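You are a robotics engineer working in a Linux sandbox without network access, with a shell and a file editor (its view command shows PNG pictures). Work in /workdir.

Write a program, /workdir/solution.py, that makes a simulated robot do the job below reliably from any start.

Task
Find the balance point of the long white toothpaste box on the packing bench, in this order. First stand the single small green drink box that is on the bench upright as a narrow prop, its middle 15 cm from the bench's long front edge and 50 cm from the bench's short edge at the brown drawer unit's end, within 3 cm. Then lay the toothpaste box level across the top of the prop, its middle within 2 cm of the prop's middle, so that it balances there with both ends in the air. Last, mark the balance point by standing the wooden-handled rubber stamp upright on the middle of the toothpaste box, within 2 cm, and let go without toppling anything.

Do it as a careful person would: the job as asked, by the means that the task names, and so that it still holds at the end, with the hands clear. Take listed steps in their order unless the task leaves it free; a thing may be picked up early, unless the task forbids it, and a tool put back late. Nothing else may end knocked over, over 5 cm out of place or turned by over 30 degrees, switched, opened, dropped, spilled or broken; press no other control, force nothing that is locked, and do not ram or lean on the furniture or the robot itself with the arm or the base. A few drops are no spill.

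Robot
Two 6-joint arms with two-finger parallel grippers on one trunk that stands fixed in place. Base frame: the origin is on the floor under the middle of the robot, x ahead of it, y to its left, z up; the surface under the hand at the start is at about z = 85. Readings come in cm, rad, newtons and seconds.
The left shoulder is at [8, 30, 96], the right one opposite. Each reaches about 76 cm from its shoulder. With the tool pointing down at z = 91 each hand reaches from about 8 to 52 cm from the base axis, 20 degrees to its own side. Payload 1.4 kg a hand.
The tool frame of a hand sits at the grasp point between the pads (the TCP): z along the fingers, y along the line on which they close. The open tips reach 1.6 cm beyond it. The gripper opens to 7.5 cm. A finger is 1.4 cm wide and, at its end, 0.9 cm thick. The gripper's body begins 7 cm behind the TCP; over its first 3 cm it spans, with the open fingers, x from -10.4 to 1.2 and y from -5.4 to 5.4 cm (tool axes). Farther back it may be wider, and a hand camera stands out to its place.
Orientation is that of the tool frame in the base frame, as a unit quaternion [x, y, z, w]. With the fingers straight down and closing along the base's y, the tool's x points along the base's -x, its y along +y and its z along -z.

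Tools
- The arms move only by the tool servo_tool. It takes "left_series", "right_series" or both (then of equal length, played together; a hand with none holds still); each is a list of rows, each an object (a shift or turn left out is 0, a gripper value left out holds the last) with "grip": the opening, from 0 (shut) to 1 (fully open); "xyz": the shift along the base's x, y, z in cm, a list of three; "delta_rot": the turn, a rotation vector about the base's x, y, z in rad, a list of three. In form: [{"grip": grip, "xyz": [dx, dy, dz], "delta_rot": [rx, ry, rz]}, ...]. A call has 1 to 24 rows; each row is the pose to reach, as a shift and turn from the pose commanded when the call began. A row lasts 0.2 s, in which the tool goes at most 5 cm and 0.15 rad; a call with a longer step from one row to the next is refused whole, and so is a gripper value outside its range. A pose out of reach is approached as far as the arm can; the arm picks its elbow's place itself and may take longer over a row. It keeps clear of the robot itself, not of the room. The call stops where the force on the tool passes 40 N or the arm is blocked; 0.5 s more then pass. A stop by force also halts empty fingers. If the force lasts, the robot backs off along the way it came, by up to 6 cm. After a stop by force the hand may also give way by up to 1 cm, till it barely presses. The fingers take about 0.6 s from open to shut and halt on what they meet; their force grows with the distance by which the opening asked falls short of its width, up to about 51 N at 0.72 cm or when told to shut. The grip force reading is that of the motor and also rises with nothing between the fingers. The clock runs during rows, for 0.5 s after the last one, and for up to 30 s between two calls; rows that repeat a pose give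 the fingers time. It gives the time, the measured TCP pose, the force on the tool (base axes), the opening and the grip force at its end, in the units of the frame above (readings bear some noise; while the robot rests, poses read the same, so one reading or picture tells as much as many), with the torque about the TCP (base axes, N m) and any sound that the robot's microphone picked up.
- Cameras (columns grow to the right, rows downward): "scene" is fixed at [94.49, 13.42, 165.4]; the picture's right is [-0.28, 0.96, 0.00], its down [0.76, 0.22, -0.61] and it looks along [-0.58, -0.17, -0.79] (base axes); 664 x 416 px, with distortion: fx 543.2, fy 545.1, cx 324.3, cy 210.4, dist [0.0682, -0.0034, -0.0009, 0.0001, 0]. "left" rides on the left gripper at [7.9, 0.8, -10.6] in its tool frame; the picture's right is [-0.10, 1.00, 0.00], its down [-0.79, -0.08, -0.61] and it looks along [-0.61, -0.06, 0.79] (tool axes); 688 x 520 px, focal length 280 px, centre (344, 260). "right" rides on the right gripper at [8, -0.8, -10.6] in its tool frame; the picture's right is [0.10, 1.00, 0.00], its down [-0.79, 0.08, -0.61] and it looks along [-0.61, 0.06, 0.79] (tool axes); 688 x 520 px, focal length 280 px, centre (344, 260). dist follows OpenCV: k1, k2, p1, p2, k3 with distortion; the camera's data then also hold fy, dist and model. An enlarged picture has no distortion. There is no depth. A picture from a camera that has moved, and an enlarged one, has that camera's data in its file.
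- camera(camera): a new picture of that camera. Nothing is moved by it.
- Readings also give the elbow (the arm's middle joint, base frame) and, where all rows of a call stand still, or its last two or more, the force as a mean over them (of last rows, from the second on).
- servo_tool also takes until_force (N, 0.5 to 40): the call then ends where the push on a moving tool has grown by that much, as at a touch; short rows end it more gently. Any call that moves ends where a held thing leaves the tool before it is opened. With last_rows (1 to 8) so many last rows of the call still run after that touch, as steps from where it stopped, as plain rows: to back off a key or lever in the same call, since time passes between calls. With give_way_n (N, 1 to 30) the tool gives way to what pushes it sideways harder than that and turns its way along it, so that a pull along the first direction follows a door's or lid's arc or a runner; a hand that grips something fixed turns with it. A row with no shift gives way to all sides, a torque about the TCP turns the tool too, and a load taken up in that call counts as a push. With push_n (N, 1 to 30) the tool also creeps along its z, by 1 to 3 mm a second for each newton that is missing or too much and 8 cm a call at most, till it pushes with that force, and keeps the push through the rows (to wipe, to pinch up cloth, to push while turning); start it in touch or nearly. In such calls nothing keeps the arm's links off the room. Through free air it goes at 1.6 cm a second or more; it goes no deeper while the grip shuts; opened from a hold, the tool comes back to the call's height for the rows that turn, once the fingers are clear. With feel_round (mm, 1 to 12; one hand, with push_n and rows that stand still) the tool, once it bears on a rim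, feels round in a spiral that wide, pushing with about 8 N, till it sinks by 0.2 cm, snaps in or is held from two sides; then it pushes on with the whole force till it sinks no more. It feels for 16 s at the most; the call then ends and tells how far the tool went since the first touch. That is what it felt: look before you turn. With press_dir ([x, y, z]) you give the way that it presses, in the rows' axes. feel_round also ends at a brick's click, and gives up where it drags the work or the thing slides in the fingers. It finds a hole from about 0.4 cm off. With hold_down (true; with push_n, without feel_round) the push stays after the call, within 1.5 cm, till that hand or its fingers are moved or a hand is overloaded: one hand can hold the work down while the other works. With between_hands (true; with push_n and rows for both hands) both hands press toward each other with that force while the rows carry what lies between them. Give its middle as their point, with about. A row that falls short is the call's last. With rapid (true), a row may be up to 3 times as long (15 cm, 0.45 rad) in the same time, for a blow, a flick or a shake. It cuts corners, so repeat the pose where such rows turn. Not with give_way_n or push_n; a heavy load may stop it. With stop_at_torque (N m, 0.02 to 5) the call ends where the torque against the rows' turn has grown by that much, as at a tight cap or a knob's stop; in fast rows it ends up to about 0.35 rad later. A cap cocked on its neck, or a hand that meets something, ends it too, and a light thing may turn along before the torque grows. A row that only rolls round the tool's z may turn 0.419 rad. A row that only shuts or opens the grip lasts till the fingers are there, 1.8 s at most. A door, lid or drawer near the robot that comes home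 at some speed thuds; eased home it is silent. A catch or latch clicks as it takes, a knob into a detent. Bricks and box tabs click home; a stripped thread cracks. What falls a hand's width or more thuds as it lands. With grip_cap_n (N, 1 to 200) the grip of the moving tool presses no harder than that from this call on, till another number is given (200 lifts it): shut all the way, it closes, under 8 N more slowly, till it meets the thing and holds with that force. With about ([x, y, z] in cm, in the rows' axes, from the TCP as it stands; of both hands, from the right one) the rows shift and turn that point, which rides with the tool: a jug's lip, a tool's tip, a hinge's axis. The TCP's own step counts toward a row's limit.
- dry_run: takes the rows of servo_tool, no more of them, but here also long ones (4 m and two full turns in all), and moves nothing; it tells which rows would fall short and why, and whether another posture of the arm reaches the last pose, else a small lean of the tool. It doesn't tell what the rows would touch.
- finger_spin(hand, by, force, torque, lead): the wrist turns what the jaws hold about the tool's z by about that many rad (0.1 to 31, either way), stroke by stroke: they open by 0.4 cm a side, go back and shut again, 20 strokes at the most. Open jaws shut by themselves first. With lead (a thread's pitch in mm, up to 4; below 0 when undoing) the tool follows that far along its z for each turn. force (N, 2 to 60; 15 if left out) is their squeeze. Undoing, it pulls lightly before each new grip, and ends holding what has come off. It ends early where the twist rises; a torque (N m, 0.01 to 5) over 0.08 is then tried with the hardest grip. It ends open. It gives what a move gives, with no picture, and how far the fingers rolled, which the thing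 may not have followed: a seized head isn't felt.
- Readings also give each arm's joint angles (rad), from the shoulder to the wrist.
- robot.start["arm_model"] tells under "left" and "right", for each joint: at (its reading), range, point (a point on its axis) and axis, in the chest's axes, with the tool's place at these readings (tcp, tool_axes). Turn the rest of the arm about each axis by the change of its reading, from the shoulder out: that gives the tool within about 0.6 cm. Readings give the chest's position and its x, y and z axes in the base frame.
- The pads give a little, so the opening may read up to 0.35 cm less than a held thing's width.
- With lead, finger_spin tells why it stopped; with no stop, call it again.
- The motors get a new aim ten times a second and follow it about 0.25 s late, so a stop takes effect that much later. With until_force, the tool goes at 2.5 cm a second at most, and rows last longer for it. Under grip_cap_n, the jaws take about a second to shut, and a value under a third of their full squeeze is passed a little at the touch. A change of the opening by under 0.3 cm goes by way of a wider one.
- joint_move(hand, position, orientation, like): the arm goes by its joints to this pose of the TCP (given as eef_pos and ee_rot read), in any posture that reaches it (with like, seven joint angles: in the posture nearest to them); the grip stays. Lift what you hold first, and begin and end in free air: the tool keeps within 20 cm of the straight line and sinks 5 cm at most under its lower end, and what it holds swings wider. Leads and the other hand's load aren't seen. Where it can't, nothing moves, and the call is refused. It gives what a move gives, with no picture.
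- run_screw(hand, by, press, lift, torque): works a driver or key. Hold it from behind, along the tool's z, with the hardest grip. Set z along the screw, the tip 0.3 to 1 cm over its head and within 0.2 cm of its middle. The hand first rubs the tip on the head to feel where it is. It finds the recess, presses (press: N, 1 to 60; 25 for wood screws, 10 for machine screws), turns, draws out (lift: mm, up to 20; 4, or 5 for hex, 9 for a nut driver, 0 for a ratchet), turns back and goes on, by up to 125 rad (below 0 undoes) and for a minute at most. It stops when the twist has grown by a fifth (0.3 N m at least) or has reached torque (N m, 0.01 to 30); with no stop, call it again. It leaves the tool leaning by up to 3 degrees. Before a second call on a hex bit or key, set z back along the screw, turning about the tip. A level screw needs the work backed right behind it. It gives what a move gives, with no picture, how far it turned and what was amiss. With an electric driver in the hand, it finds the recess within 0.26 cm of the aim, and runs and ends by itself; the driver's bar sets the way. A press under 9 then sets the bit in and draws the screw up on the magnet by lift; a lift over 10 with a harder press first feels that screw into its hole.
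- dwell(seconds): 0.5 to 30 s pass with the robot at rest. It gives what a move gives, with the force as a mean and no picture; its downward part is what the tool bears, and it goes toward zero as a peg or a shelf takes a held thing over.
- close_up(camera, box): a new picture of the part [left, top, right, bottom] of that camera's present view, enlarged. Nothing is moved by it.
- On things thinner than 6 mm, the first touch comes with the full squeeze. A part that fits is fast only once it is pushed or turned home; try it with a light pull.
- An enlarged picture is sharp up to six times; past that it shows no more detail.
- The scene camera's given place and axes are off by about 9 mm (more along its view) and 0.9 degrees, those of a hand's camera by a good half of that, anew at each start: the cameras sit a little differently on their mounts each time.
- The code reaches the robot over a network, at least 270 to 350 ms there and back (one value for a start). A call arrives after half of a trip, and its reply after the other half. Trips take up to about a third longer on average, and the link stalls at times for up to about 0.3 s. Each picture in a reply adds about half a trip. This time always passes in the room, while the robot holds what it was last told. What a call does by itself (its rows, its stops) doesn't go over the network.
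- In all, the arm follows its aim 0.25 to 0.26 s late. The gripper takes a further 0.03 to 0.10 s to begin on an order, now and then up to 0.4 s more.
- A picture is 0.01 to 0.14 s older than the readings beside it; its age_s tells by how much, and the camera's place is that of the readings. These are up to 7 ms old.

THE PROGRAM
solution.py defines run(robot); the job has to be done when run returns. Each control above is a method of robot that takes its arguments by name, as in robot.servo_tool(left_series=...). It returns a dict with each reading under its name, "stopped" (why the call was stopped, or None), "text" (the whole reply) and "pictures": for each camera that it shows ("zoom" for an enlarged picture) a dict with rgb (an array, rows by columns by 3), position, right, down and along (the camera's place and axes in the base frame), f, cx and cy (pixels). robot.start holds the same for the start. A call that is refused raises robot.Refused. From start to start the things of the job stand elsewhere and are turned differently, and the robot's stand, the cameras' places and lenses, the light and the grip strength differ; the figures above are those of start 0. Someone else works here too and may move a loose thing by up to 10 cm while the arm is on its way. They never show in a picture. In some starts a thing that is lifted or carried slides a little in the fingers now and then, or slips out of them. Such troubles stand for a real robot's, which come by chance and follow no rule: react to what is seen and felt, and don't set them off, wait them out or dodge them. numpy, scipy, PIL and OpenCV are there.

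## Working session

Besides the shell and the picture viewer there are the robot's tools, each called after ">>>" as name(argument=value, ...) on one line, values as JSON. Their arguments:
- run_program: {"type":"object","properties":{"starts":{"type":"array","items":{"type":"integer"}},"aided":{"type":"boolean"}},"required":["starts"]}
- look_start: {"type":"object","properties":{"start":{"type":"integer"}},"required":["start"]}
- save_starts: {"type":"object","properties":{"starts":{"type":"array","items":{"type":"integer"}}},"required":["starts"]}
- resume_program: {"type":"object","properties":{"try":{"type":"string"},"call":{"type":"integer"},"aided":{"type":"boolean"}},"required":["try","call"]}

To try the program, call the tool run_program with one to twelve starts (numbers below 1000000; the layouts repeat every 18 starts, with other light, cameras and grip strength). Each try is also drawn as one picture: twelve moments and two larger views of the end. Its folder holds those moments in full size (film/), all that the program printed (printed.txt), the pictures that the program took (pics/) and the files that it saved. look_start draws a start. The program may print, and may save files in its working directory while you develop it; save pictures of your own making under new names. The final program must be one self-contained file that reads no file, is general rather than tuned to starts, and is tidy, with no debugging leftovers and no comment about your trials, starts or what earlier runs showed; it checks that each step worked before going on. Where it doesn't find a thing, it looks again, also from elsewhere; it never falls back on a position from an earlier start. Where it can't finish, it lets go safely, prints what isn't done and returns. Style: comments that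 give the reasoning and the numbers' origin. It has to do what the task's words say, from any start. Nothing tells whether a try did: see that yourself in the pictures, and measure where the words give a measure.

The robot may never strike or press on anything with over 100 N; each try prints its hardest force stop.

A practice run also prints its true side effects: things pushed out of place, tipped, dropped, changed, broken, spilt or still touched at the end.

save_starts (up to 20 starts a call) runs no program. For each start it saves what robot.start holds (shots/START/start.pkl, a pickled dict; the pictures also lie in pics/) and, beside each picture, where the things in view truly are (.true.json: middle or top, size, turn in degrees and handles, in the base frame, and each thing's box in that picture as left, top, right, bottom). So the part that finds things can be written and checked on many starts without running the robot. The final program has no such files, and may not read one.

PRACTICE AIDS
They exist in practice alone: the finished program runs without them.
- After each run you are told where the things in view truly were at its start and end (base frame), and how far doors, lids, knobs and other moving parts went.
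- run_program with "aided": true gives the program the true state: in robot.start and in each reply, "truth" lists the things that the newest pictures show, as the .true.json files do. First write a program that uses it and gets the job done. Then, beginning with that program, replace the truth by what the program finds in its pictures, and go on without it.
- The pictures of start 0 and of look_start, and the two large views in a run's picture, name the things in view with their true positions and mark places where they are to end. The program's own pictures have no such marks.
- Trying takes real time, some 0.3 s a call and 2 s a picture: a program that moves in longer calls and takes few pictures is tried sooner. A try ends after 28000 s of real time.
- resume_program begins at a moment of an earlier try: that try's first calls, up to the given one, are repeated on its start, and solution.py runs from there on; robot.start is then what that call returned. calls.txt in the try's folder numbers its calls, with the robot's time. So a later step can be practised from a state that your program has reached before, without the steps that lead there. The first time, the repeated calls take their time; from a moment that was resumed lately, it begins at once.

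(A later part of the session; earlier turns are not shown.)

```bash
cd /workdir; cat src/e_world.py
```

```text
# --------------------------------------------------------------------------------- what is where

class Thing:
    """A loose thing. Its node is None while its place is unknown, and is renewed whenever it may have moved."""

    def __init__(self, kind):
        self.kind, self.node, self.support = kind, None, None      # the support is another Thing, or None for the bench

    def pose(self):
        return self.node.pose()

    def solids(self):
        return [solid.at(self.pose()) for solid in self.kind.solids]

    def corners(self):
        return np.vstack([solid.corners for solid in self.solids()])

    def top(self):
        return self.pose()[2, 3] + self.kind.drop(-self.pose())

    def floor(self):
        return self.support.top() if self.support else BENCH_Z

    def put(self, T):
        """Start a new estimate near pose T, at rest on its support. On another thing it shares that thing's errors."""
        sigma = spread(3, 0.15, 1.5, 20) if self.support else spread(3, 0.04, 0.3, 20)
        self.node = Node(settled(self.kind, T, self.floor()), sigma)


def settled(kind, T, floor):
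    """The pose nearest to T in which the kind rests on a level surface at height `floor`."""
    ups = [turn[2] * sign for turn in kind.rests() for sign in ([1, 1, 1], [-1, -1, 1])]
    up = T[:3, :3] @ max(ups, key=lambda up: up @ T[2, :3])
    level = nudge(T, turn=unit(np.cross(up, Z)) * np.arccos(min(1, up[2])))
    level[2, 3] = floor + kind.drop(level)
    return level


class World:
    """Takes the pictures and keeps the estimate of the bench, the things, the scene camera and the arms."""
    # How far one view's fit may leave the pose tried: enough for the camera's remaining error.
    SLACK = spread(1.5, 0.4, 1.5, 15)

    def __init__(self, robot):
        self.robot, start = robot, robot.start
        self.arms = {hand: Arm(start, hand) for hand in HANDS}
        # The scene camera is stated to be off by about 9 mm and 0.9 degrees.
        self.scene = Node(given_pose(start["pictures"]["scene"]), spread(0.8, 0.8, 0.7, 0.7))
        self.lenses = start["pictures"]
        self.drink, self.paste, self.stamp = Thing(DRINK), Thing(PASTE), Thing(STAMP)
        self.stack, self.goods = [self.drink, self.paste, self.stamp], []
        self.front, self.end, self.end_guesses = None, None, []     # the bench's edges
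        self.sightings, self.greys = [], {}

    # ---- pictures

    def resting(self):
        held = [arm.held for arm in self.arms.values()]
        return [thing for thing in self.stack + self.goods if thing.node and thing not in held]

    def solids(self, but=()):
        """The resting and held things."""
        solids = [solid for thing in self.resting() if thing not in but for solid in thing.solids()]
        return solids + [solid.at(arm.pose() @ arm.grasp) for arm in self.arms.values()
                         if arm.held and arm.held not in but for solid in arm.held.kind.solids]

    def camera(self, name):
        if name == "scene":
            return self.scene
        arm = self.arms[name]
        if arm.shot is None or abs(arm.shot.joints - arm.joints).max() > 0.003:
            arm.shot = Shot(arm)
        return arm.shot

    def view_of(self, name, picture):
        view = View(picture, self.camera(name), [s for a in self.arms.values() for s in a.solids(a.hand == name)])
        # Grey is the bench's median colour; where little of the bench shows, that camera's last grey is kept.
        bench = apply(inverse(view.camera.pose()), grid(np.arange(38, 60), np.arange(-35, 42), [BENCH_Z]))
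        bench = bench[view.sees(bench, view.cover(self.solids()))]
        if len(bench) > 60:
            self.greys[name] = np.median(read(view.colour, view.pixels(bench)), 0)
        view.grey = self.greys.get(name, np.median(view.colour, (0, 1)))
        return view

    def look(self, name, points=None):
        """A new picture, enlarged round the points if they are small in it."""
        lens = self.lenses[name]
        size = np.array(lens["rgb"].shape[1::-1])
        if points is not None:
            points = apply(inverse(self.camera(name).pose()), points)
            pixels = lens["f"] * points[:, :2] / np.maximum(points[:, 2:], 1) + [lens["cx"], lens["cy"]]
            pixels, margin = np.clip(pixels, 0, size), 4 * lens["f"] / max(points[:, 2].mean(), 1)
            # Finer than 0.5 mm a pixel is of no use: the edges themselves are rounder than that.
            share = max(((np.ptp(pixels, axis=0) + 2 * margin) / size).max(), margin / 80)
            if share < 0.75:
                low = np.clip((pixels.min(0) + pixels.max(0) - share * size) / 2, 0, (1 - share) * size)
                box = [int(v) for v in (*low, *(low + share * size))]
                return self.view_of(name, self.robot.close_up(camera=name, box=box)["pictures"]["zoom"])
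        return self.view_of(name, self.robot.camera(camera=name)["pictures"][name])

    def add(self, sightings):
        """Take sightings, given with the nodes they belong to, into the estimate."""
        for sighting, node in sightings:
            sighting.node = node
            self.sightings.append(sighting)
        if sightings:
            solve(self.sightings, (100, 20, 6, 3, 2))

    # ---- the cameras

    def fit_mount(self, arm, picture):
        """Find how the camera sits on the hand from where it sees its own open fingers."""
        view = View(picture, Node(arm.given_mount, np.ones(6)), [])
        view.grey = np.percentile(view.colour[:view.size[1] * 2 // 3], 60, axis=(0, 1))
        # The mount is stated to be off by about 5 mm and 0.5 degrees.
        sighting = search(view, FINGERS, [pose()], grid(*[span(1.6, 0.2)] * 3), spread(0.5, 0.5, 0.4, 0.4), view.cover([]))
        if sighting.good:
            arm.mount, arm.shot = inverse(sighting.node.pose()) @ arm.given_mount, None
        return sighting.good

    def calibrate(self, name):
        """Match a hand's view to the known things, though its camera may be turned by up to 9 degrees."""
        view, things = self.look(name), self.resting()
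        turns = np.array([rotation(turn) for turn in grid(span(9, 0.75), span(9, 0.75), span(8, 2)) * DEG])
        cover, camera = view.cover([]), view.camera.pose()
        scores = sum(rate(view, thing.kind, marks_in(view, thing.kind, thing.pose())[0], cover,
                          lambda points: points @ turns, 3.0) for thing in things)
        seeming = camera @ pose(turns[np.argmax(scores)].T) @ inverse(camera)
        shifts = grid(span(2, 0.5), span(2, 0.5), span(3, 3)) @ camera[:3, :3].T
        found = []
        for thing in things:
            cover = view.cover([solid.at(seeming) for solid in self.solids(but=[thing])])
            sighting = search(view, thing.kind, [seeming @ thing.pose()], shifts, spread(1.5, 1.5, 2, 4), cover)
            if sighting.good:
                found.append((sighting, thing.node))
        if len(found) < 2:      # one thing alone may be a false match, and fixes the camera poorly
            return False
        self.add(found)
        self.confirm(things, [self.look(name, np.vstack([thing.corners() for thing in things]))])
        return True

    def confirm(self, things, views):
        """Those of the things that show where they are expected. Their sightings also pin down the cameras."""
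        found = []
        for view, thing in itertools.product(views, things):
            cover = view.cover(self.solids(but=[thing]))
            sighting = refine(view, thing.kind, thing.pose(), spread(0.6, 0.6, 1, 3), cover)
            if sighting.good and sighting.share > 0.45 and np.linalg.norm(sighting.node.x[:3]) < 0.9:
                found.append((sighting, thing.node))
        self.add(found)
        return [thing for thing in things if any(node is thing.node for _, node in found)]

    # ---- the bench

    def sweep(self, view, edge, lines):
        """Try rows of lines in the bench's plane, from the bench's middle outward, for the first long step in colour."""
        relative = inverse(view.camera.pose()) @ np.array(lines)
        points = np.einsum("abij,nj->abni", relative[..., :3, :3], edge.marks(None).points) + relative[..., None, :3, 3]
        flat, along = points.reshape(-1, *points.shape[2:]), (relative[..., :3, :3] @ edge.along).reshape(-1, 1, 3)
        cover, pixels, normals = view.cover(self.solids()), view.pixels(flat), view.normals(flat, along)
        # A step shows both near the line and farther from it; a joint between floor tiles or a soft shadow does not.
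        near, far = [np.linalg.norm(read(view.contrast, pixels + k * normals) - read(view.contrast, pixels - k * normals),
                                    axis=-1) for k in (1.5, 5)]
        step, seen = np.clip(2 * near - 0.5 * far, 0, far), view.sees(flat, cover)
        scores = ((seen * step / (step + 0.07)).sum(1) / (seen.sum(1) + 8)).reshape(points.shape[:2])
        best = scores.max(1)
        if best.max() < 0.3:
            return None
        first = np.argmax(best > max(0.3, 0.7 * best.max()))
        first += best[first:first + 6].argmax()
        sighting = refine(view, edge, lines[first][scores[first].argmax()], spread(1, 0.01, 0.01, 1), cover)
        return sighting if sighting.good else None

    def find_front(self, view):
        """The robot stands within reach of the front edge, and nearly square to it."""
        sighting = self.sweep(view, FRONT_EDGE, [[pose(rotation(yaw * Z), (x, 0, BENCH_Z)) for yaw in span(6, 0.75) * DEG]
                                                 for x in np.arange(46, 20, -0.25)])
        if sighting:
            self.front = Node(sighting.node.pose(), spread(5, 0.02, 0.02, 5))
            self.add([(sighting, self.front)])

    def find_end(self, view):
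        """The short edge is square to the front edge. A shadow's rim can pass for it, so two views have to agree."""
        sighting = self.sweep(view, END_EDGE, [[self.front.pose() @ pose(place=(FROM_FRONT, y, 0)) @ pose(rotation(yaw * Z))
                                                for yaw in span(2, 1) * DEG] for y in np.arange(35, 80, 0.2)])
        if sighting:
            agreeing = [s for s in self.end_guesses if abs(s.node.pose()[1, 3] - sighting.node.pose()[1, 3]) < 2]
            self.end_guesses.append(sighting)
            if agreeing:
                self.end = Node(sighting.node.pose(), spread(5, 0.02, 0.02, 2))
                self.add([(s, self.end) for s in agreeing + [sighting]])

    def prop_place(self):
        front = self.front.pose()
        return apply(front, (FROM_FRONT, (inverse(front) @ self.end.pose())[1, 3] - FROM_END, 0))

    # ---- the things

    def candidates(self, view, thing):
        """Sightings of a thing anywhere on the bench, best first: each patch of its colour is tried in each way of resting."""
        kind, camera, others = thing.kind, view.camera.pose(), self.solids(but=[thing])
        cover, length = view.cover(others), np.linalg.norm(kind.size)
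        per_cm = view.f / np.linalg.norm(camera[:3, 3] - [50, 0, BENCH_Z])
        patches = cv2.morphologyEx((view.likeness(kind) > 0.5).astype(np.uint8), cv2.MORPH_CLOSE,
                                   np.ones((int((0.3 + 8 * kind.colour_reach) * per_cm) + 1,) * 2))
        _, _, stats, middles = cv2.connectedComponentsWithStats(patches)
        found = []
        for (_, _, width, height, area), middle in zip(stats[1:], middles[1:]):
            ray = camera[:3, :3] @ view.rays(middle)
            for k, turn in enumerate(kind.rests()[:1 if kind is PINK else None]):
                depth = (BENCH_Z + kind.drop(turn) - camera[2, 3]) / ray[2]
                place = camera[:3, 3] + depth * ray
                # Within the arms' reach, and at least 3 square cm of colour.
                if depth > 0 and 25 < place[0] < 78 and abs(place[1]) < 55 and area * (depth / view.f) ** 2 > 3:
                    # A patch shorter or longer than the thing leaves more doubt about where its middle is.
                    reach = min(9, 2.5 + abs(np.hypot(width, height) * depth / view.f - length) / 2)
                    shifts = grid(span(reach, 0.5), span(reach, 0.5), [0])
                    shifts = shifts[distances(place + shifts, others).min(0) > 0.5]
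                    period = 2 * np.pi if k and kind is STAMP else np.pi
                    poses = [pose(rotation(yaw * Z) @ turn, place) for yaw in np.arange(0, period, kind.yaw_step)]
                    if len(shifts):
                        sighting = search(view, kind, poses, shifts, self.SLACK, cover)
                        found.append((sighting.merit * (0.9 if k else 1), sighting))    # in doubt, it has not fallen
        return [sighting for _, sighting in sorted(found, key=lambda pair: -pair[0])]

    def find(self, thing, view, name):
        """Search a whole view for a thing on the bench, and make sure of it in an enlarged one."""
        thing.node, thing.support = None, None
        for rough in self.candidates(view, thing)[:3]:
            T = settled(thing.kind, rough.node.pose(), BENCH_Z)
            if rough.score > (0.65 if thing.kind is PINK else 0.3):
                close = view if thing.kind is PINK else self.look(name, apply(T, thing.kind.skin))
                if self.relocate(thing, [close], T):
                    return True
        return False

    def find_goods(self, view, name):
        """The pink boxes stand next to the things of the job: they are to be kept clear of, and are good landmarks."""
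        while len(self.goods) < 4 and self.find(thing := Thing(PINK), view, name):
            self.goods.append(thing)

    def agreed(self, thing, views, T, poses, shifts, slack):
        """The pose that the views together bear out best, and their sightings of it. T and each view's own best are tried."""
        covers = [view.cover(self.solids(but=[thing])) for view in views]
        near = grid(*[span(0.8, 0.4)] * 3)      # the cameras may disagree by this much

        def borne_out(guess):
            found = [search(view, thing.kind, [guess], near, slack, cover) for view, cover in zip(views, covers)]
            return [s for s in found if s.good and apart(s.node.pose(), guess)[0] < 1.8]

        options = [borne_out(T)]
        if sum(s.merit for s in options[0]) < 0.7 * len(views):
            bests = [search(view, thing.kind, poses, shifts, slack, cover) for view, cover in zip(views, covers)]
            options += [borne_out(s.node.pose()) for s in bests if s.good]
        found = max(options, key=lambda found: sum(s.merit for s in found) * (1.05 if found is options[0] else 1))
        return max(found, key=lambda s: s.merit).node.pose() if found else None, found

    def relocate(self, thing, views, T, reach=1.6):
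        """Measure a resting thing anew within `reach` of pose T. Tells whether it is there."""
        poses = [nudge(T, turn=k * thing.kind.yaw_step * Z) for k in span(2 * reach, 1)]
        T, found = self.agreed(thing, views, T, poses, grid(span(reach, 0.4), span(reach, 0.4), [0]), self.SLACK)
        if found:
            thing.put(T)
            self.add([(s, thing.node) for s in found])
        return bool(found)

    def relocate_held(self, arm, views):
        """Measure how the held thing sits in the fingers. Tells whether it is seen there."""
        thing, shot = arm.held, self.camera(arm.hand)
        tool = shot.tool()
        poses = [tool @ pose(rotation(angle * Y)) @ arm.grasp for angle in span(30, 3) * DEG]
        shifts = grid(span(2.4, 0.4), [0], span(2.4, 0.4)) @ tool[:3, :3].T
        T, found = self.agreed(thing, views, tool @ arm.grasp, poses, shifts, spread(0.6, 0.6, 4, 5))
        if found:
            thing.node = Hold(shot, inverse(tool) @ T)
            self.add([(s, thing.node) for s in found])
            arm.grasp = thing.node.grasp()
        return bool(found)
```

```bash
cd /workdir; cat src/f_plan.py
```

```text
# -------------------------------------------------------------------------------------- planning

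class Setback(Exception):
    """A step did not work; the job goes on from a new look."""


class Goal:
    """Where a thing is to rest: on the middle of a support, or at a spot on the bench (a function, as estimates change)."""

    def __init__(self, support=None, spot=None, turns=None):
        self.support, self.spot, self.fixed_turns = support, spot, turns

    def point(self):
        return np.r_[self.support.pose()[:2, 3], self.support.top()] if self.support else self.spot()

    def pose(self, kind, turn, height=0.0):
        return pose(turn, self.point() + (kind.drop(turn) + height) * Z)

    def turns(self, kind, T):
        """The turns in which a thing that now has pose T may rest here, each with a cost."""
        level = settled(kind, T, 0)[:3, :3]
        if kind is not PASTE and level[2, 2] < 0.9:     # it has fallen: the shortest turn that stands it up
            level = rotation(unit(np.cross(level[:, 2], Z)) * np.arccos(level[2, 2])) @ level
        turns = self.fixed_turns or [rotation(yaw * Z) @ level for yaw in np.arange(0, 360, 15) * DEG]
        # Lengthwise on its support a thing has the most to stand on.
        along = self.support.pose()[:3, 0] if self.support else np.zeros(3)
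        return [(1 - (turn[:, 0] @ along) ** 2, turn) for turn in turns]


Plan = namedtuple("Plan", "cost arm thing goal grasp width turn")    # grasp: the thing's pose in the tool


class Planner:
    """Chooses grips, placings and routes that the arms can reach with room to spare."""
    BACK, LIFT = 7.0, 3.5   # the hand comes in along its fingers from this far; things are lifted and lowered by this
    # Room kept where the hand is guided by its cameras, and on the way, where it trails its command by up to 1 cm.
    NEAR, FAR = 1.2, 2.8
    # The plate that carries the arms, the mast and the shoulders, as the scene camera shows them.
    TRUNK = [Solid.box((28, 92, 10), (4, 0, 81)), Solid.box((10, 10, 80), (-2, 0, 125)),
             Solid.box((10, 10, 14), (7, 30, 93)), Solid.box((10, 10, 14), (7, -30, 93))]

    def __init__(self, world):
        self.world = world

    def obstacles(self, arm, but=()):
        front = self.world.front.pose() if self.world.front else pose(place=(20, 0, BENCH_Z))
        # The bench; its rear half is stocked with goods up to 12 cm tall, and its right end has a scale, a till and a crate.
        room = [Solid.box((80, 300, 10), (40, 0, -5)), Solid.box((40, 300, 12), (59, 0, 6)),
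                Solid.box((40, 100, 6), (45, -80, 3))]
        other = [solid for a in self.world.arms.values() if a is not arm for solid in a.solids()]
        return [solid.at(front) for solid in room] + self.TRUNK + other + self.world.solids(but=[*but, arm.held])

    def gaps(self, arm, joints, obstacles, opening=OPEN, laden=False):
        """The room between the arm and each obstacle. The fingers are seen by their camera and need 8 mm less."""
        T, fingers, hand, links = arm.skin(joints, opening)
        points = [fingers, hand, links] + ([apply(T @ arm.grasp, arm.held.kind.skin)] if laden else [])
        extra = np.concatenate([np.full(len(p), e) for p, e in zip(points, (0.8, 0, -arm.LINK / 2, 0))])
        return (distances(np.vstack(points), obstacles) + extra).min(1)

    def backed(self, tool):
        return tool @ pose(place=-self.BACK * Z)

    def stance_cost(self, arm, tool, obstacles):
        """The cost of taking or leaving a thing with the tool at this pose; infinite if that cannot be done."""
        joints, cost, seed = [], 0.0, None
        if tool[2, 2] > -0.25:      # with the fingers nearly level, the wrist would come down to the bench
            return np.inf
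        for T in (tool, self.backed(tool), nudge(tool, self.LIFT * Z)):
            seed = arm.solve(T, seed)
            if seed is None:
                return np.inf
            joints.append(seed)
        gaps = np.min([self.gaps(arm, q, obstacles) for q in joints + [(joints[0] + joints[1]) / 2]], axis=0)
        if gaps.min() < self.NEAR:
            return np.inf
        return max(map(arm.strain, joints)) + 0.3 * np.sum(np.maximum(0, 3.5 - gaps) ** 2)

    def picks(self, thing, T, but=(), also=()):
        """The ways to take a thing that rests at pose T, as (cost, arm, grasp, width); `also` are further obstacles."""
        floor = T[2, 3] - thing.kind.drop(T)
        for arm in self.world.arms.values():
            obstacles = self.obstacles(arm, [*but, thing]) + [solid.at(T) for solid in thing.kind.solids] + list(also)
            across = 0.08 * max(0, -arm.side * T[1, 3])     # an arm that reaches across passes over the other things
            for (point, line, width, cost), side in itertools.product(thing.kind.grips(T[:3, :3]), (-1, 1)):
                point, line = apply(T, point), side * T[:3, :3] @ line
                point[2] = max(point[2], floor + 2.4)       # the tips reach 1.6 cm beyond the TCP
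                heading = np.arctan2(line[1], line[0]) - np.pi / 2
                for tilt in np.array([40, 50, 30, 35, 45, 55, 20, 10, 0, -10, -20, -30, -40, -50]) * DEG:
                    tool = tool_pose(point, heading, tilt)
                    total = cost + across + self.stance_cost(arm, tool, obstacles)
                    if total < np.inf:
                        yield total, arm, inverse(tool) @ T, width

    def best(self, thing, T, goal, picks, but=(), enough=0.0):
        """The cheapest plan that joins one of the picks to the goal (or the first that costs less than `enough`)."""
        kind, best, known = thing.kind, None, {}
        neighbours = self.world.solids(but=[*but, thing, goal.support])
        turns = [(cost, turn) for cost, turn in goal.turns(kind, T)
                 if distances(apply(goal.pose(kind, turn), kind.skin), neighbours).min() > self.NEAR]
        obstacles = {arm: self.obstacles(arm, [*but, thing]) for arm in self.world.arms.values()}
        picks = sorted(picks, key=lambda pick: pick[0])
        for (pick_cost, arm, grasp, width), (turn_cost, turn) in itertools.product(picks, turns):
            if best and (best.cost < enough or pick_cost + turn_cost > best.cost):
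                continue
            tool = goal.pose(kind, turn) @ inverse(grasp)
            key = arm, *(tool[:3] * [20, 20, 20, 2]).round().ravel()
            if key not in known:
                known[key] = self.stance_cost(arm, tool, obstacles[arm])
            cost = pick_cost + turn_cost + known[key]
            if cost < (best.cost if best else np.inf):
                best = Plan(cost, arm, thing, goal, grasp, width, turn)
        return best

    def plan(self, thing, goal):
        """A plan that brings the thing to its goal; failing that, one that clears the way or sets it down handier."""
        world, T = self.world, thing.pose()
        stack = [other for other in world.resting() if other in world.stack]
        bare = [other for other in stack if not any(load.support is other for load in stack)]
        if thing not in bare:
            return self.plan_aside(next(other for other in bare if other.support))
        picks = list(self.picks(thing, T))
        plan = self.best(thing, T, goal, picks)
        if plan:    # a thing that is needed later must not be shut in by this one
            placed = [solid.at(goal.pose(thing.kind, plan.turn)) for solid in thing.kind.solids]
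            for later in stack[stack.index(thing) + 1:]:
                if not any(self.picks(later, later.pose(), [thing], placed)):
                    return self.plan_aside(later) or plan
            return plan
        in_the_way = (other for other in bare[::-1] if other not in (thing, goal.support)
                      and self.best(thing, T, goal, self.picks(thing, T, [other]), [other], np.inf))
        return (picks and self.plan_aside(thing, picks, onward=goal)
                or next(filter(None, (self.plan_aside(other, away_from=thing) for other in in_the_way)), None))

    def free_spots(self, thing, near, away_from=None):
        """Spots on the front of the bench, clear of the other things and of the prop's place; nearest first."""
        world, radius = self.world, np.linalg.norm(thing.kind.size[:2]) / 2
        spots = apply(world.front.pose(), grid(np.arange(10, 24, 4), np.arange(-30, 38, 4), [0]))
        room = distances(spots + Z, world.solids(but=[thing])).min(0) - radius
        for place in [world.prop_place()] + ([away_from.pose()[:3, 3]] if away_from else []):
            room = np.minimum(room, np.linalg.norm((spots - place)[:, :2], axis=1) - radius - 10)
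        order = np.argsort(np.linalg.norm(spots - near, axis=1) - 3 * np.minimum(room, 8))
        return [spots[k] for k in order if room[k] > 2]

    def plan_aside(self, thing, picks=None, onward=None, away_from=None, T=None):
        """A plan that sets the thing down on a free spot; with `onward`, so that it can be brought to that goal from there."""
        T = thing.pose() if T is None else T
        picks = picks or list(self.picks(thing, T))
        level = settled(thing.kind, T, 0)[:3, :3]
        for spot in self.free_spots(thing, T[:3, 3], away_from)[:24:4]:
            plain = [rotation(yaw * Z) @ level for yaw in np.arange(0, 360, 30) * DEG]
            if not onward:
                plan = self.best(thing, T, Goal(spot=spot.copy), picks) or self.best(thing, T, Goal(None, spot.copy, plain), picks)
                if plan:
                    return plan
                continue
            plans = []
            for turn in plain:
                plan = self.best(thing, T, Goal(None, spot.copy, [turn]), picks)
                there = plan and plan.goal.pose(thing.kind, turn)
                second = plan and self.best(thing, there, onward, self.picks(thing, there), enough=4)
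                if second:
                    plans.append(plan._replace(cost=plan.cost + second.cost))
            if plans:
                return min(plans, key=lambda plan: plan.cost)
        return None

    def route(self, arm, goal):
        """Joint vectors that lead to the goal's in straight lines with room to spare, over up to two points on the way."""
        obstacles, ends = self.obstacles(arm), [arm.joints, goal]

        def room(joints):
            return self.gaps(arm, joints, obstacles, arm.opening, bool(arm.held)).min()

        # The ends may be closer to things than the way between them; the room asked for grows with the distance from them.
        first, last = (arm.pose(joints) for joints in ends)
        tight = [(T[:3, 3], room(joints) - 0.3) for T, joints in zip((first, last), ends)]
        stops, half_turn = list(ends), rotvec(last[:3, :3] @ first[:3, :3].T) / 2
        for share, turn, height, back in itertools.product((0, 0.5, 1), range(3), (7, 12, 18, 24, 31), (0, 10)):
            place = first[:3, 3] + share * (last[:3, 3] - first[:3, 3]) - back * X
            place[2] = BENCH_Z + height
            joints = arm.solve(pose(rotation(turn * half_turn) @ first[:3, :3], place), (ends[0] + ends[1]) / 2, 0.08)
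            if joints is not None and room(joints) > self.FAR:
                stops.append(joints)
        poses, known = [arm.pose(joints) for joints in stops], {}

        def length(a, b):
            return np.dot(apart(poses[a], poses[b]), (1, 12)) + 3

        def clear(a, b):
            if (a, b) not in known:
                line = np.linspace(stops[a], stops[b], int(length(a, b) / 2) + 2)[1:]
                known[a, b] = all(room(q) > min(self.FAR, *(r + 0.12 * np.linalg.norm(arm.pose(q)[:3, 3] - p) for p, r in tight))
                                  for q in line[np.argsort(abs(np.linspace(-1, 1, len(line))))])
            return known[a, b]

        lengths = np.array([[length(a, b) for b in range(len(stops))] for a in range(len(stops))])
        ways = [(0, *between, 1) for n in range(3) for between in itertools.permutations(range(2, len(stops)), n)]
        for way in sorted(ways, key=lambda way: lengths[way[:-1], way[1:]].sum()):
            if all(known.get(leg, True) for leg in zip(way, way[1:])) and all(clear(*leg) for leg in zip(way, way[1:])):
                return [stops[k] for k in way[1:]]
        raise Setback(f"no clear way for the {arm.hand} arm")
```

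```bash
cd /workdir; cat src/g_job.py; cat dev/tail.py; cat dev/build.sh
```

```text
# ---------------------------------------------------------------------------------------- the job

class Job:
    ROUNDS = 14     # three steps, and room for repeating or undoing each of them a few times
    # Poses of the left hand (the right one's are their mirror images) as (TCP, heading, tilt). At home a hand is out of
    # the other's way and sees the prop's place from the side; the rest are for finding what is hidden from there.
    HOME = ((38, 34, 113), -38, 53)
    LOOKOUTS = [((42, 24, 110), -25, 35), ((36, 30, 108), 0, 30), ((34, 14, 108), -10, 30)]
    END_LOOKOUTS = [((40, 30, 107), 20, 25), ((44, 38, 106), 35, 25), ((36, 42, 108), 15, 25), ((42, 46, 107), 45, 30)]

    def __init__(self, robot):
        self.robot, self.world = robot, World(robot)
        self.planner, self.arms = Planner(self.world), list(self.world.arms.values())
        world = self.world
        # Each step with what is accepted of it: the task's 3, 2 and 2 cm, less the estimate's doubt.
        self.steps = [(world.drink, Goal(spot=world.prop_place), 1.9), (world.paste, Goal(world.drink), 1.1),
                      (world.stamp, Goal(world.paste), 1.2)]
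        self.unfitted, self.uncalibrated = list(self.arms), list(self.arms)

    # ---- moving

    def servo(self, arm, rows, **options):
        reply = self.robot.servo_tool(**{arm.hand + "_series": rows}, **options)
        for each in self.arms:
            each.read(reply)
        if arm.held and arm.opening < 1:    # the thinnest part of any of the things is 1.4 cm
            self.lose(arm)
        if reply["stopped"]:
            raise Setback(f"the {arm.hand} arm was stopped: {reply['stopped']}")

    def lose(self, arm):
        thing, arm.held, arm.borne = arm.held, None, 0.0
        thing.node = None
        raise Setback(f"the {thing.kind.name} slipped out of the fingers")

    def move(self, arm, goal, pace=2.5, weight=None):
        """Go by the difference from the readings to the goal's joints, in a straight line, at most `pace` cm a row.

        As only differences are commanded, what the command already allows for sag and friction is kept.
        """
        weight = arm.borne if weight is None else weight
        start, end = arm.joints + arm.droop(arm.joints, arm.borne), goal + arm.droop(goal, weight)
        arm.borne = weight
        line = [arm.chain(joints)[0] for joints in np.linspace(start, end, 9)]
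        length = 8 * max(max(np.multiply(apart(a, b), (1, 30))) for a, b in zip(line, line[1:]))
        # Easing in and out makes the fastest row 1.5 times the mean; a turn of 0.15 rad counts as 4.5 cm.
        shares = np.linspace(0, 1, int(1.5 * length / pace) + 2)
        poses = [arm.chain(start + share * share * (3 - 2 * share) * (end - start))[0] for share in shares]
        for first in range(0, len(poses) - 1, 24):
            origin = poses[first]
            self.servo(arm, [{"xyz": (T[:3, 3] - origin[:3, 3]).tolist(),
                              "delta_rot": rotvec(T[:3, :3] @ origin[:3, :3].T).tolist()} for T in poses[first + 1:first + 25]])

    def joints_for(self, arm, T):
        joints = arm.solve(T, arm.joints, 0.04)
        if joints is None:
            raise Setback(f"a pose is out of the {arm.hand} arm's reach")
        return joints

    def reach(self, arm, T, within=0.8, pace=1.5, weight=None):
        """A short straight move, repeated while the joints' friction leaves it more than `within` cm short."""
        goal = self.joints_for(arm, T)
        for _ in range(4):
            self.move(arm, goal, pace, weight)
            if max(np.multiply(apart(arm.pose(), T), (1, 12))) < within:
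                break

    def travel(self, arm, T):
        for joints in self.planner.route(arm, self.joints_for(arm, T)):
            self.reach(arm, arm.pose(joints), 1.2, 2.5 if arm.held else 3.5)

    def visit(self, arm, post):
        (x, y, z), heading, tilt = post
        T = tool_pose((x, arm.side * y, z), arm.side * heading * DEG, tilt * DEG)
        if max(np.multiply(apart(arm.pose(), T), (1, 30))) > 5:
            self.travel(arm, T)

    def go_home(self):
        for arm in sorted(self.arms, key=lambda arm: arm.side * arm.pose()[1, 3]):
            self.visit(arm, self.HOME)

    def open(self, arm):
        arm.held, arm.borne = None, 0.0
        self.servo(arm, [{"grip": 1.0}])

    # ---- looking

    def cameras(self, first=None):
        names = [arm.hand for arm in self.arms if arm not in self.uncalibrated] + ["scene"]
        return sorted(names, key=lambda name: first is None or name != first.hand)

    def views(self, points, first=None):
        return [self.world.look(name, points) for name in self.cameras(first)]

    def missing(self):
        return [thing for thing in self.world.stack if not thing.node]

    def search(self, name):
        """Look for whatever is not known yet with one camera."""
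        world = self.world
        view = world.look(name)
        if not world.front:
            world.find_front(view)
        for thing in self.missing():
            world.find(thing, view, name)
        world.find_goods(view, name)

    def ready_camera(self, arm):
        """Measure a hand camera's mount and pose if that is still to be done. Tells whether it can be relied on."""
        if arm in self.unfitted and self.world.fit_mount(arm, self.robot.camera(camera=arm.hand)["pictures"][arm.hand]):
            self.unfitted.remove(arm)
        if arm in self.uncalibrated and len(self.world.resting()) > 1 and self.world.calibrate(arm.hand):
            self.uncalibrated.remove(arm)
        return arm not in self.uncalibrated

    def survey(self):
        """With the hands at home, look for all that is unknown; then from ever other places, till nothing is."""
        world = self.world
        for post, arm in itertools.product([self.HOME] + self.LOOKOUTS, self.arms):
            if world.front and not self.missing() and not self.uncalibrated:
                break
            self.visit(arm, post)
            if self.missing() or not world.front:
                self.search("scene")
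            if self.ready_camera(arm):
                self.search(arm.hand)
            self.visit(arm, self.HOME)
        if not world.front or self.missing() or self.uncalibrated:
            raise Setback("not found: " + ", ".join([thing.kind.name for thing in self.missing()]
                                                    + ["the bench's front edge"] * (not world.front)
                                                    + ["landmarks for a hand's camera"] * bool(self.uncalibrated)))
        left = world.arms["left"]
        for post in self.END_LOOKOUTS:
            if not world.end:
                self.visit(left, post)
                view = world.look("left")
                world.confirm(world.resting(), [view])
                world.find_end(view)
        self.visit(left, self.HOME)
        if not world.end:
            raise Setback("not found: the bench's short edge")

    def check(self, thing, views):
        """Is a resting thing still about where it was? If not, its place and that of all on top of it are forgotten."""
        world = self.world
        if thing.node and not (world.confirm([thing], views) or world.relocate(thing, views, thing.pose(), 2.8)):
            thing.node = None
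        for above in world.stack:
            if above.support and not above.support.node:
                above.node, above.support = None, None
        return bool(thing.node)

    def review(self):
        """See from where the hands are now whether all is where it is thought to be, and search for what is not."""
        world = self.world
        things = world.resting()
        if things:
            views = self.views(np.vstack([thing.corners() for thing in things if thing in world.stack] or [things[0].corners()]))
            seen = world.confirm(things, views)
            for thing in world.stack:
                if thing in world.resting() and thing not in seen:
                    self.check(thing, self.views(thing.corners()))
        for name in self.cameras()[::-1]:
            if self.missing():
                self.search(name)

    def watch(self, arm, goal):
        """Measure the held thing, and in the same pictures what it is to be put on."""
        world, thing = self.world, arm.held
        points = apply(arm.pose() @ arm.grasp, thing.kind.skin)
        views = self.views(np.vstack([points, goal.support.corners() if goal.support else goal.point()]), arm)
        if goal.support and not self.check(goal.support, views):
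            raise Setback(f"the {goal.support and thing.kind.name} has nothing to be put on")
        world.confirm([other for other in world.resting() if other is not goal.support], views)
        if not world.relocate_held(arm, views):
            raise Setback(f"the {thing.kind.name} is not seen in the fingers")

    # ---- taking and placing

    def pick(self, plan):
        world, arm, thing = self.world, plan.arm, plan.thing
        planned = thing.pose()

        def tool():
            return thing.pose() @ inverse(plan.grasp)

        def look_again():
            if not world.relocate(thing, self.views(thing.corners(), arm), thing.pose()):
                thing.node = None
            if not thing.node or max(np.multiply(apart(thing.pose(), planned), (1, 6))) > 2.5:
                raise Setback(f"the {thing.kind.name} is not where it was")

        # The thing may be moved meanwhile: look from above all things, from before it, and from round it.
        high = self.planner.backed(tool())
        high[2, 3] = max(high[2, 3] + 3, BENCH_Z + 17)
        if arm.solve(high) is not None:
            self.travel(arm, high)
            look_again()
        self.travel(arm, self.planner.backed(tool()))
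        look_again()
        self.reach(arm, self.planner.backed(tool()), 0.4)
        self.reach(arm, nudge(tool(), 0.7 * Z), 0.4)
        for _ in range(3):
            look_again()
            # Off the line between the pads, one finger would push it before the other closes.
            miss = (inverse(arm.pose()) @ tool())[:3, 3]
            if abs(miss[1]) < 0.3 and np.linalg.norm(miss) < 0.55:
                break
            self.reach(arm, tool(), 0.25)
        self.servo(arm, [{"grip": 0.0}], grip_cap_n=thing.kind.squeeze)
        if not -1.2 < arm.opening - plan.width < 0.6:
            self.open(arm)
            self.reach(arm, self.planner.backed(arm.pose()))
            raise Setback(f"the fingers did not close on the {thing.kind.name}")
        arm.held, arm.grasp, thing.support = thing, inverse(arm.pose()) @ thing.pose(), None
        self.reach(arm, nudge(arm.pose(), Planner.LIFT * Z), weight=thing.kind.weight)

    def line_up(self, arm, goal, turn, height):
        """Bring the held thing squarely over its goal, as the cameras see it."""
        kind = arm.held.kind
        for _ in range(4):
            T, aim = arm.pose() @ arm.grasp, goal.pose(kind, turn, height)
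            if aside(T, aim) < 0.35 and abs(T[2, 3] - aim[2, 3]) < 0.5 and lean(T @ inverse(aim)) < 2 * DEG:
                return
            self.reach(arm, aim @ inverse(arm.grasp), 0.25)
            self.watch(arm, goal)
        T, aim = arm.pose() @ arm.grasp, goal.pose(kind, turn, height)
        if aside(T, aim) > 0.8 or lean(T @ inverse(aim)) > 5 * DEG:
            raise Setback(f"the {kind.name} would not line up with its place")

    def lower(self, arm, goal, turn):
        """Sink in small steps till the hand stalls. The force reading cannot tell a touch; the soft arm's lag can."""
        kind, pressed = arm.held.kind, 0.0
        for _ in range(10):
            aim, before = goal.pose(kind, turn) @ inverse(arm.grasp), arm.pose()[2, 3]
            gap = before - aim[2, 3]
            # The arm gives 1 to 2 N a cm, so this is a push of about 1 N; away from the goal, lag may be mere friction.
            if pressed > (0.45 if gap < 0.4 else 1.4):
                return
            if gap < -1.2:
                break
            aim[2, 3] = before - 0.5
            self.move(arm, self.joints_for(arm, aim))
            pressed = max(0.0, pressed + arm.pose()[2, 3] - aim[2, 3])
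        raise Setback(f"the {kind.name} met nothing to rest on")

    def place(self, arm, goal, turn):
        world, thing = self.world, arm.held
        self.travel(arm, goal.pose(thing.kind, turn, Planner.LIFT) @ inverse(arm.grasp))
        self.watch(arm, goal)
        self.line_up(arm, goal, turn, 2.5)
        self.line_up(arm, goal, turn, 1.0)
        for _ in range(3):
            self.lower(arm, goal, turn)
            # Let the support take most of the weight, or the arm would spring up while the fingers open.
            self.move(arm, arm.joints, weight=0.3 * arm.borne)
            self.watch(arm, goal)
            T, aim = thing.pose(), goal.pose(thing.kind, turn)
            if T[2, 3] - aim[2, 3] < 0.45 and aside(T, aim) < 0.9 and lean(T @ inverse(aim)) < 6 * DEG:
                break
            self.reach(arm, nudge(arm.pose(), 1.5 * Z), weight=thing.kind.weight)
            self.watch(arm, goal)
            self.line_up(arm, goal, turn, 1.0)
        else:
            raise Setback(f"the {thing.kind.name} would not come to rest")
        thing.support = goal.support
        thing.put(T)
        self.open(arm)
        self.reach(arm, self.planner.backed(arm.pose()))

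    def carry_out(self, plan):
        arm, thing = plan.arm, plan.thing
        self.pick(plan)
        self.world.relocate_held(arm, self.views(apply(arm.pose() @ arm.grasp, thing.kind.skin), arm))
        # It may sit otherwise in the fingers than planned.
        plan = self.planner.best(thing, arm.pose() @ arm.grasp, plan.goal, [(0, arm, arm.grasp, 0)]) or plan
        self.place(arm, plan.goal, plan.turn)

    def free_hand(self, arm):
        """Put down what the hand still holds after a setback, and leave the fingers open."""
        thing = arm.held
        if thing:
            self.reach(arm, nudge(arm.pose(), 2 * Z), weight=thing.kind.weight)
            self.review()
            self.world.relocate_held(arm, self.views(apply(arm.pose() @ arm.grasp, thing.kind.skin), arm))
            plan = self.planner.plan_aside(thing, [(0, arm, arm.grasp, 0)], T=arm.pose() @ arm.grasp)
            if not plan:
                raise Setback(f"no place to put the {thing.kind.name} down")
            self.place(arm, plan.goal, plan.turn)
        elif arm.opening < OPEN - 0.3:
            self.open(arm)

    # ---- the whole

    def undone(self):
        """The steps from the first that does not hold."""
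        for k, (thing, goal, tolerance) in enumerate(self.steps):
            if not (self.world.end and thing in self.world.resting() and thing.support is goal.support):
                return self.steps[k:]
            # What already bears a load is not undone for a difference that may be the estimate's own.
            tolerance += 0.5 * any(other.support is thing for other in self.world.stack)
            T = thing.pose()
            if np.linalg.norm((T[:3, 3] - goal.point())[:2]) > tolerance or (thing.kind is not PASTE and lean(T) > 10 * DEG):
                return self.steps[k:]
        return []

    def round(self):
        """Look, and take one step. Tells whether all holds with the hands at home."""
        for arm in self.arms:
            self.free_hand(arm)
        self.review()
        self.go_home()
        if not self.undone():
            self.review()
        self.survey()
        if not self.undone():
            return True
        thing, goal, _ = self.undone()[0]
        plan = self.planner.plan(thing, goal)
        if not plan:
            raise Setback(f"no way found to move the {thing.kind.name}")
        self.carry_out(plan)
        return False

    def do(self):
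        self.unfitted = [arm for arm in self.arms if not self.world.fit_mount(arm, self.robot.start["pictures"][arm.hand])]
        for arm in self.arms:   # the hands begin among the things: straight up first
            self.move(arm, self.joints_for(arm, nudge(arm.pose(), 9 * Z)))
        self.go_home()
        for _ in range(self.ROUNDS):
            try:
                if self.round():
                    return
            except (Setback, self.robot.Refused) as setback:
                print("Setback:", setback)


def run(robot):
    job = Job(robot)
    job.do()
    undone = [thing.kind.name for thing, _, _ in job.undone()]
    print("Not done: the placing of the " + ", the ".join(undone) if undone else "Done: prop, toothpaste box and stamp stand.")


# ======================= development harness (not part of the final program)
import pickle, time as _time, traceback, os, sys
np.set_printoptions(precision=2, suppress=True, linewidth=200)
_KEY = {'drink box': 'barley', 'toothpaste box': 'tooth', 'stamp': 'rubber', 'pink box': 'pink'}
def _pack(r):
    r = dict(r); r['pictures'] = {k: dict(p, rgb=None) for k, p in (r.get('pictures') or {}).items()}
    return r
class Logged:
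    def __init__(s, robot):
        s.r, s.start, s.Refused, s.n, s.truth, s.t = robot, robot.start, robot.Refused, 0, {}, 0
        s.f = open('log.pkl', 'wb') if type(robot).__name__ != 'Replay' else None
        s.note('start', {}, robot.start)
    def note(s, name, kw, r):
        if s.f: pickle.dump((name, kw, _pack(r)), s.f); s.f.flush()
        s.t = r.get('time', s.t) or s.t
        for t in r.get('truth') or []:
            s.truth[t['name']] = t
    def __getattr__(s, name):
        def call(**kw):
            r = getattr(s.r, name)(**kw); s.n += 1; s.note(name, kw, r)
            if name == 'servo_tool' and ('short' in r['text'] or 'sound' in r['text'].lower()): _p('   TEXT', [l for l in r['text'].split('\n') if 'short' in l or 'sound' in l.lower()])
            return r
        return call
_L = None; _OUT = None
def _p(*a):
    print('[%3d %3.0fs]' % (_L.n, _L.t), *a, file=_OUT, flush=True)
def _d(T): return '(%.1f %.1f %.1f y%.0f l%.1f)' % (*T[:3, 3], np.degrees(np.arctan2(T[1, 0], T[0, 0])), lean(T) / DEG)
def _tr(thing):
    for n, t in _L.truth.items():
        if n.startswith(_KEY[thing.kind.name]) and thing.kind is not PINK and 'centre' in t:
            return ' true %s y%s t%s err %s' % (t['centre'], t.get('yaw'), t.get('tilt'), thing.pose()[:3, 3] - t['centre'])
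    return ''
def _wrap(cls, name, after=None, before=None):
    old = getattr(cls, name)
    def new(self, *a, **k):
        if before: before(self, *a, **k)
        r = old(self, *a, **k)
        if after: after(self, r, *a, **k)
        return r
    setattr(cls, name, new)
_VIEWS = []
def _on_view(w, v, name, pic):
    _VIEWS.append([_L.n, name, v.rgb, v.centre, []])
def _on_add(w, r, pairs):
    for s, node in pairs:
        for e in _VIEWS[-8:]:
            if e[3] is s.lens.centre:
                e[4].append((s.lens.pixels(apply(inverse(s.lens.camera.pose()) @ node.pose(), s.points)), s.score, s.share))
    _flush(8)
def _flush(keep):
    while len(_VIEWS) > keep:
        n, name, rgb, _, ss = _VIEWS.pop(0); im = rgb.copy()
        for uv, sc, sh in ss:
            for q in uv: cv2.circle(im, (int(round(q[0])), int(round(q[1]))), 1, (0, 255, 255), -1)
            q = np.clip(uv.min(0), (0, 30), (600, 500)); cv2.putText(im, '%.2f/%.2f' % (sc, sh), (int(q[0]), int(q[1]) - 3), 0, .6, (255, 255, 0), 2)
        cv2.putText(im, '%d %s' % (n, name), (3, 20), 0, .7, (255, 80, 80), 2)
        os.makedirs('ov', exist_ok=True); cv2.imwrite('ov/%03d.jpg' % n, im[..., ::-1])
def _ss(w, node): return ' '.join('%s%.2f' % (getattr(getattr(s.lens.camera, 'arm', None), 'hand', 's')[0], s.score) for s in w.sightings if s.node is node)
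_wrap(World, 'view_of', _on_view); _wrap(World, 'add', _on_add)
_wrap(World, 'relocate', lambda w, r, t, *a, **k: _p('  relocate', t.kind.name, (_d(t.pose()) + ' ' + _ss(w, t.node) + _tr(t)) if r else 'FAILED'))
_wrap(World, 'relocate_held', lambda w, r, a, *x: _p('  held', (_d(a.held.pose()) + ' ' + _ss(w, a.held.node) + ' grasp %s' % a.grasp[:3, 3] + _tr(a.held)) if r else 'FAILED'))
_wrap(World, 'calibrate', lambda w, r, n: _p('  calibrate', n, r, w.arms[n].offsets.x / DEG, w.scene.x[:3], w.scene.x[3:] / DEG))
_wrap(World, 'fit_mount', lambda w, r, a, p: r or _p('  MOUNT FAILED', a.hand))
_wrap(World, 'find_end', lambda w, r, v: _p('  end', [round(float(s.node.pose()[1, 3]), 1) for s in w.end_guesses], w.end and w.prop_place()))
_wrap(World, 'find_front', lambda w, r, v: _p('  front', w.front and _d(w.front.pose())))
_wrap(Job, 'review', lambda j, r: _p('review', *[('\n        %s %s n%d%s' % (t.kind.name, _d(t.pose()), len(_ss(j.world, t.node).split()), _tr(t))) if t.node else '\n        %s MISSING' % t.kind.name for t in j.world.stack], j.world.end and j.world.prop_place()))
_wrap(Job, 'pick', lambda j, r, p: _p('picked width %.2f' % p.arm.opening), lambda j, p: _p('PLAN', p.thing.kind.name, p.arm.hand, 'cost %.1f' % p.cost, 'tilt %.0f' % (180 - lean(p.thing.pose() @ inverse(p.grasp)) / DEG), 'to', p.goal.point()))
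_wrap(Job, 'lower', lambda j, r, a, g, t: _p('  lowered gap %.2f' % ((a.pose() @ a.grasp)[2, 3] - g.pose(a.held.kind, t)[2, 3])))
_wrap(Job, 'line_up', lambda j, r, a, g, t, h: _p('  lined up', h, (a.pose() @ a.grasp)[:3, 3] - g.pose(a.held.kind, t)[:3, 3]))
_wrap(Job, 'reach', lambda j, r, a, T, *x, **k: _p('    reach', a.hand, _d(T), 'miss', a.pose()[:3, 3] - T[:3, 3], '%.1f deg' % (apart(a.pose(), T)[1] / DEG)))
_old_init = Setback.__init__
Setback.__init__ = lambda s, *a: (_old_init(s, *a), _p('SETBACK', *a))[0]
_run = run
def run(robot):
    global _L, _OUT
    _OUT = open('trace.txt', 'w'); _L = Logged(robot); t0 = _time.process_time()
    try: _run(_L)
    except Exception: _p(traceback.format_exc()); raise
    finally: _flush(0); print('calls', _L.n, 'cpu %.0f' % (_time.process_time() - t0))
#!/bin/bash
# build.sh clean | dev [tailfile]
cd /workdir
cat src/[a-z]_*.py > dev/main.py
if [ "$1" = clean ]; then cp dev/main.py solution.py; elif [ "$1" = dev ]; then cat dev/main.py ${2:-dev/tail.py} > solution.py; fi
```

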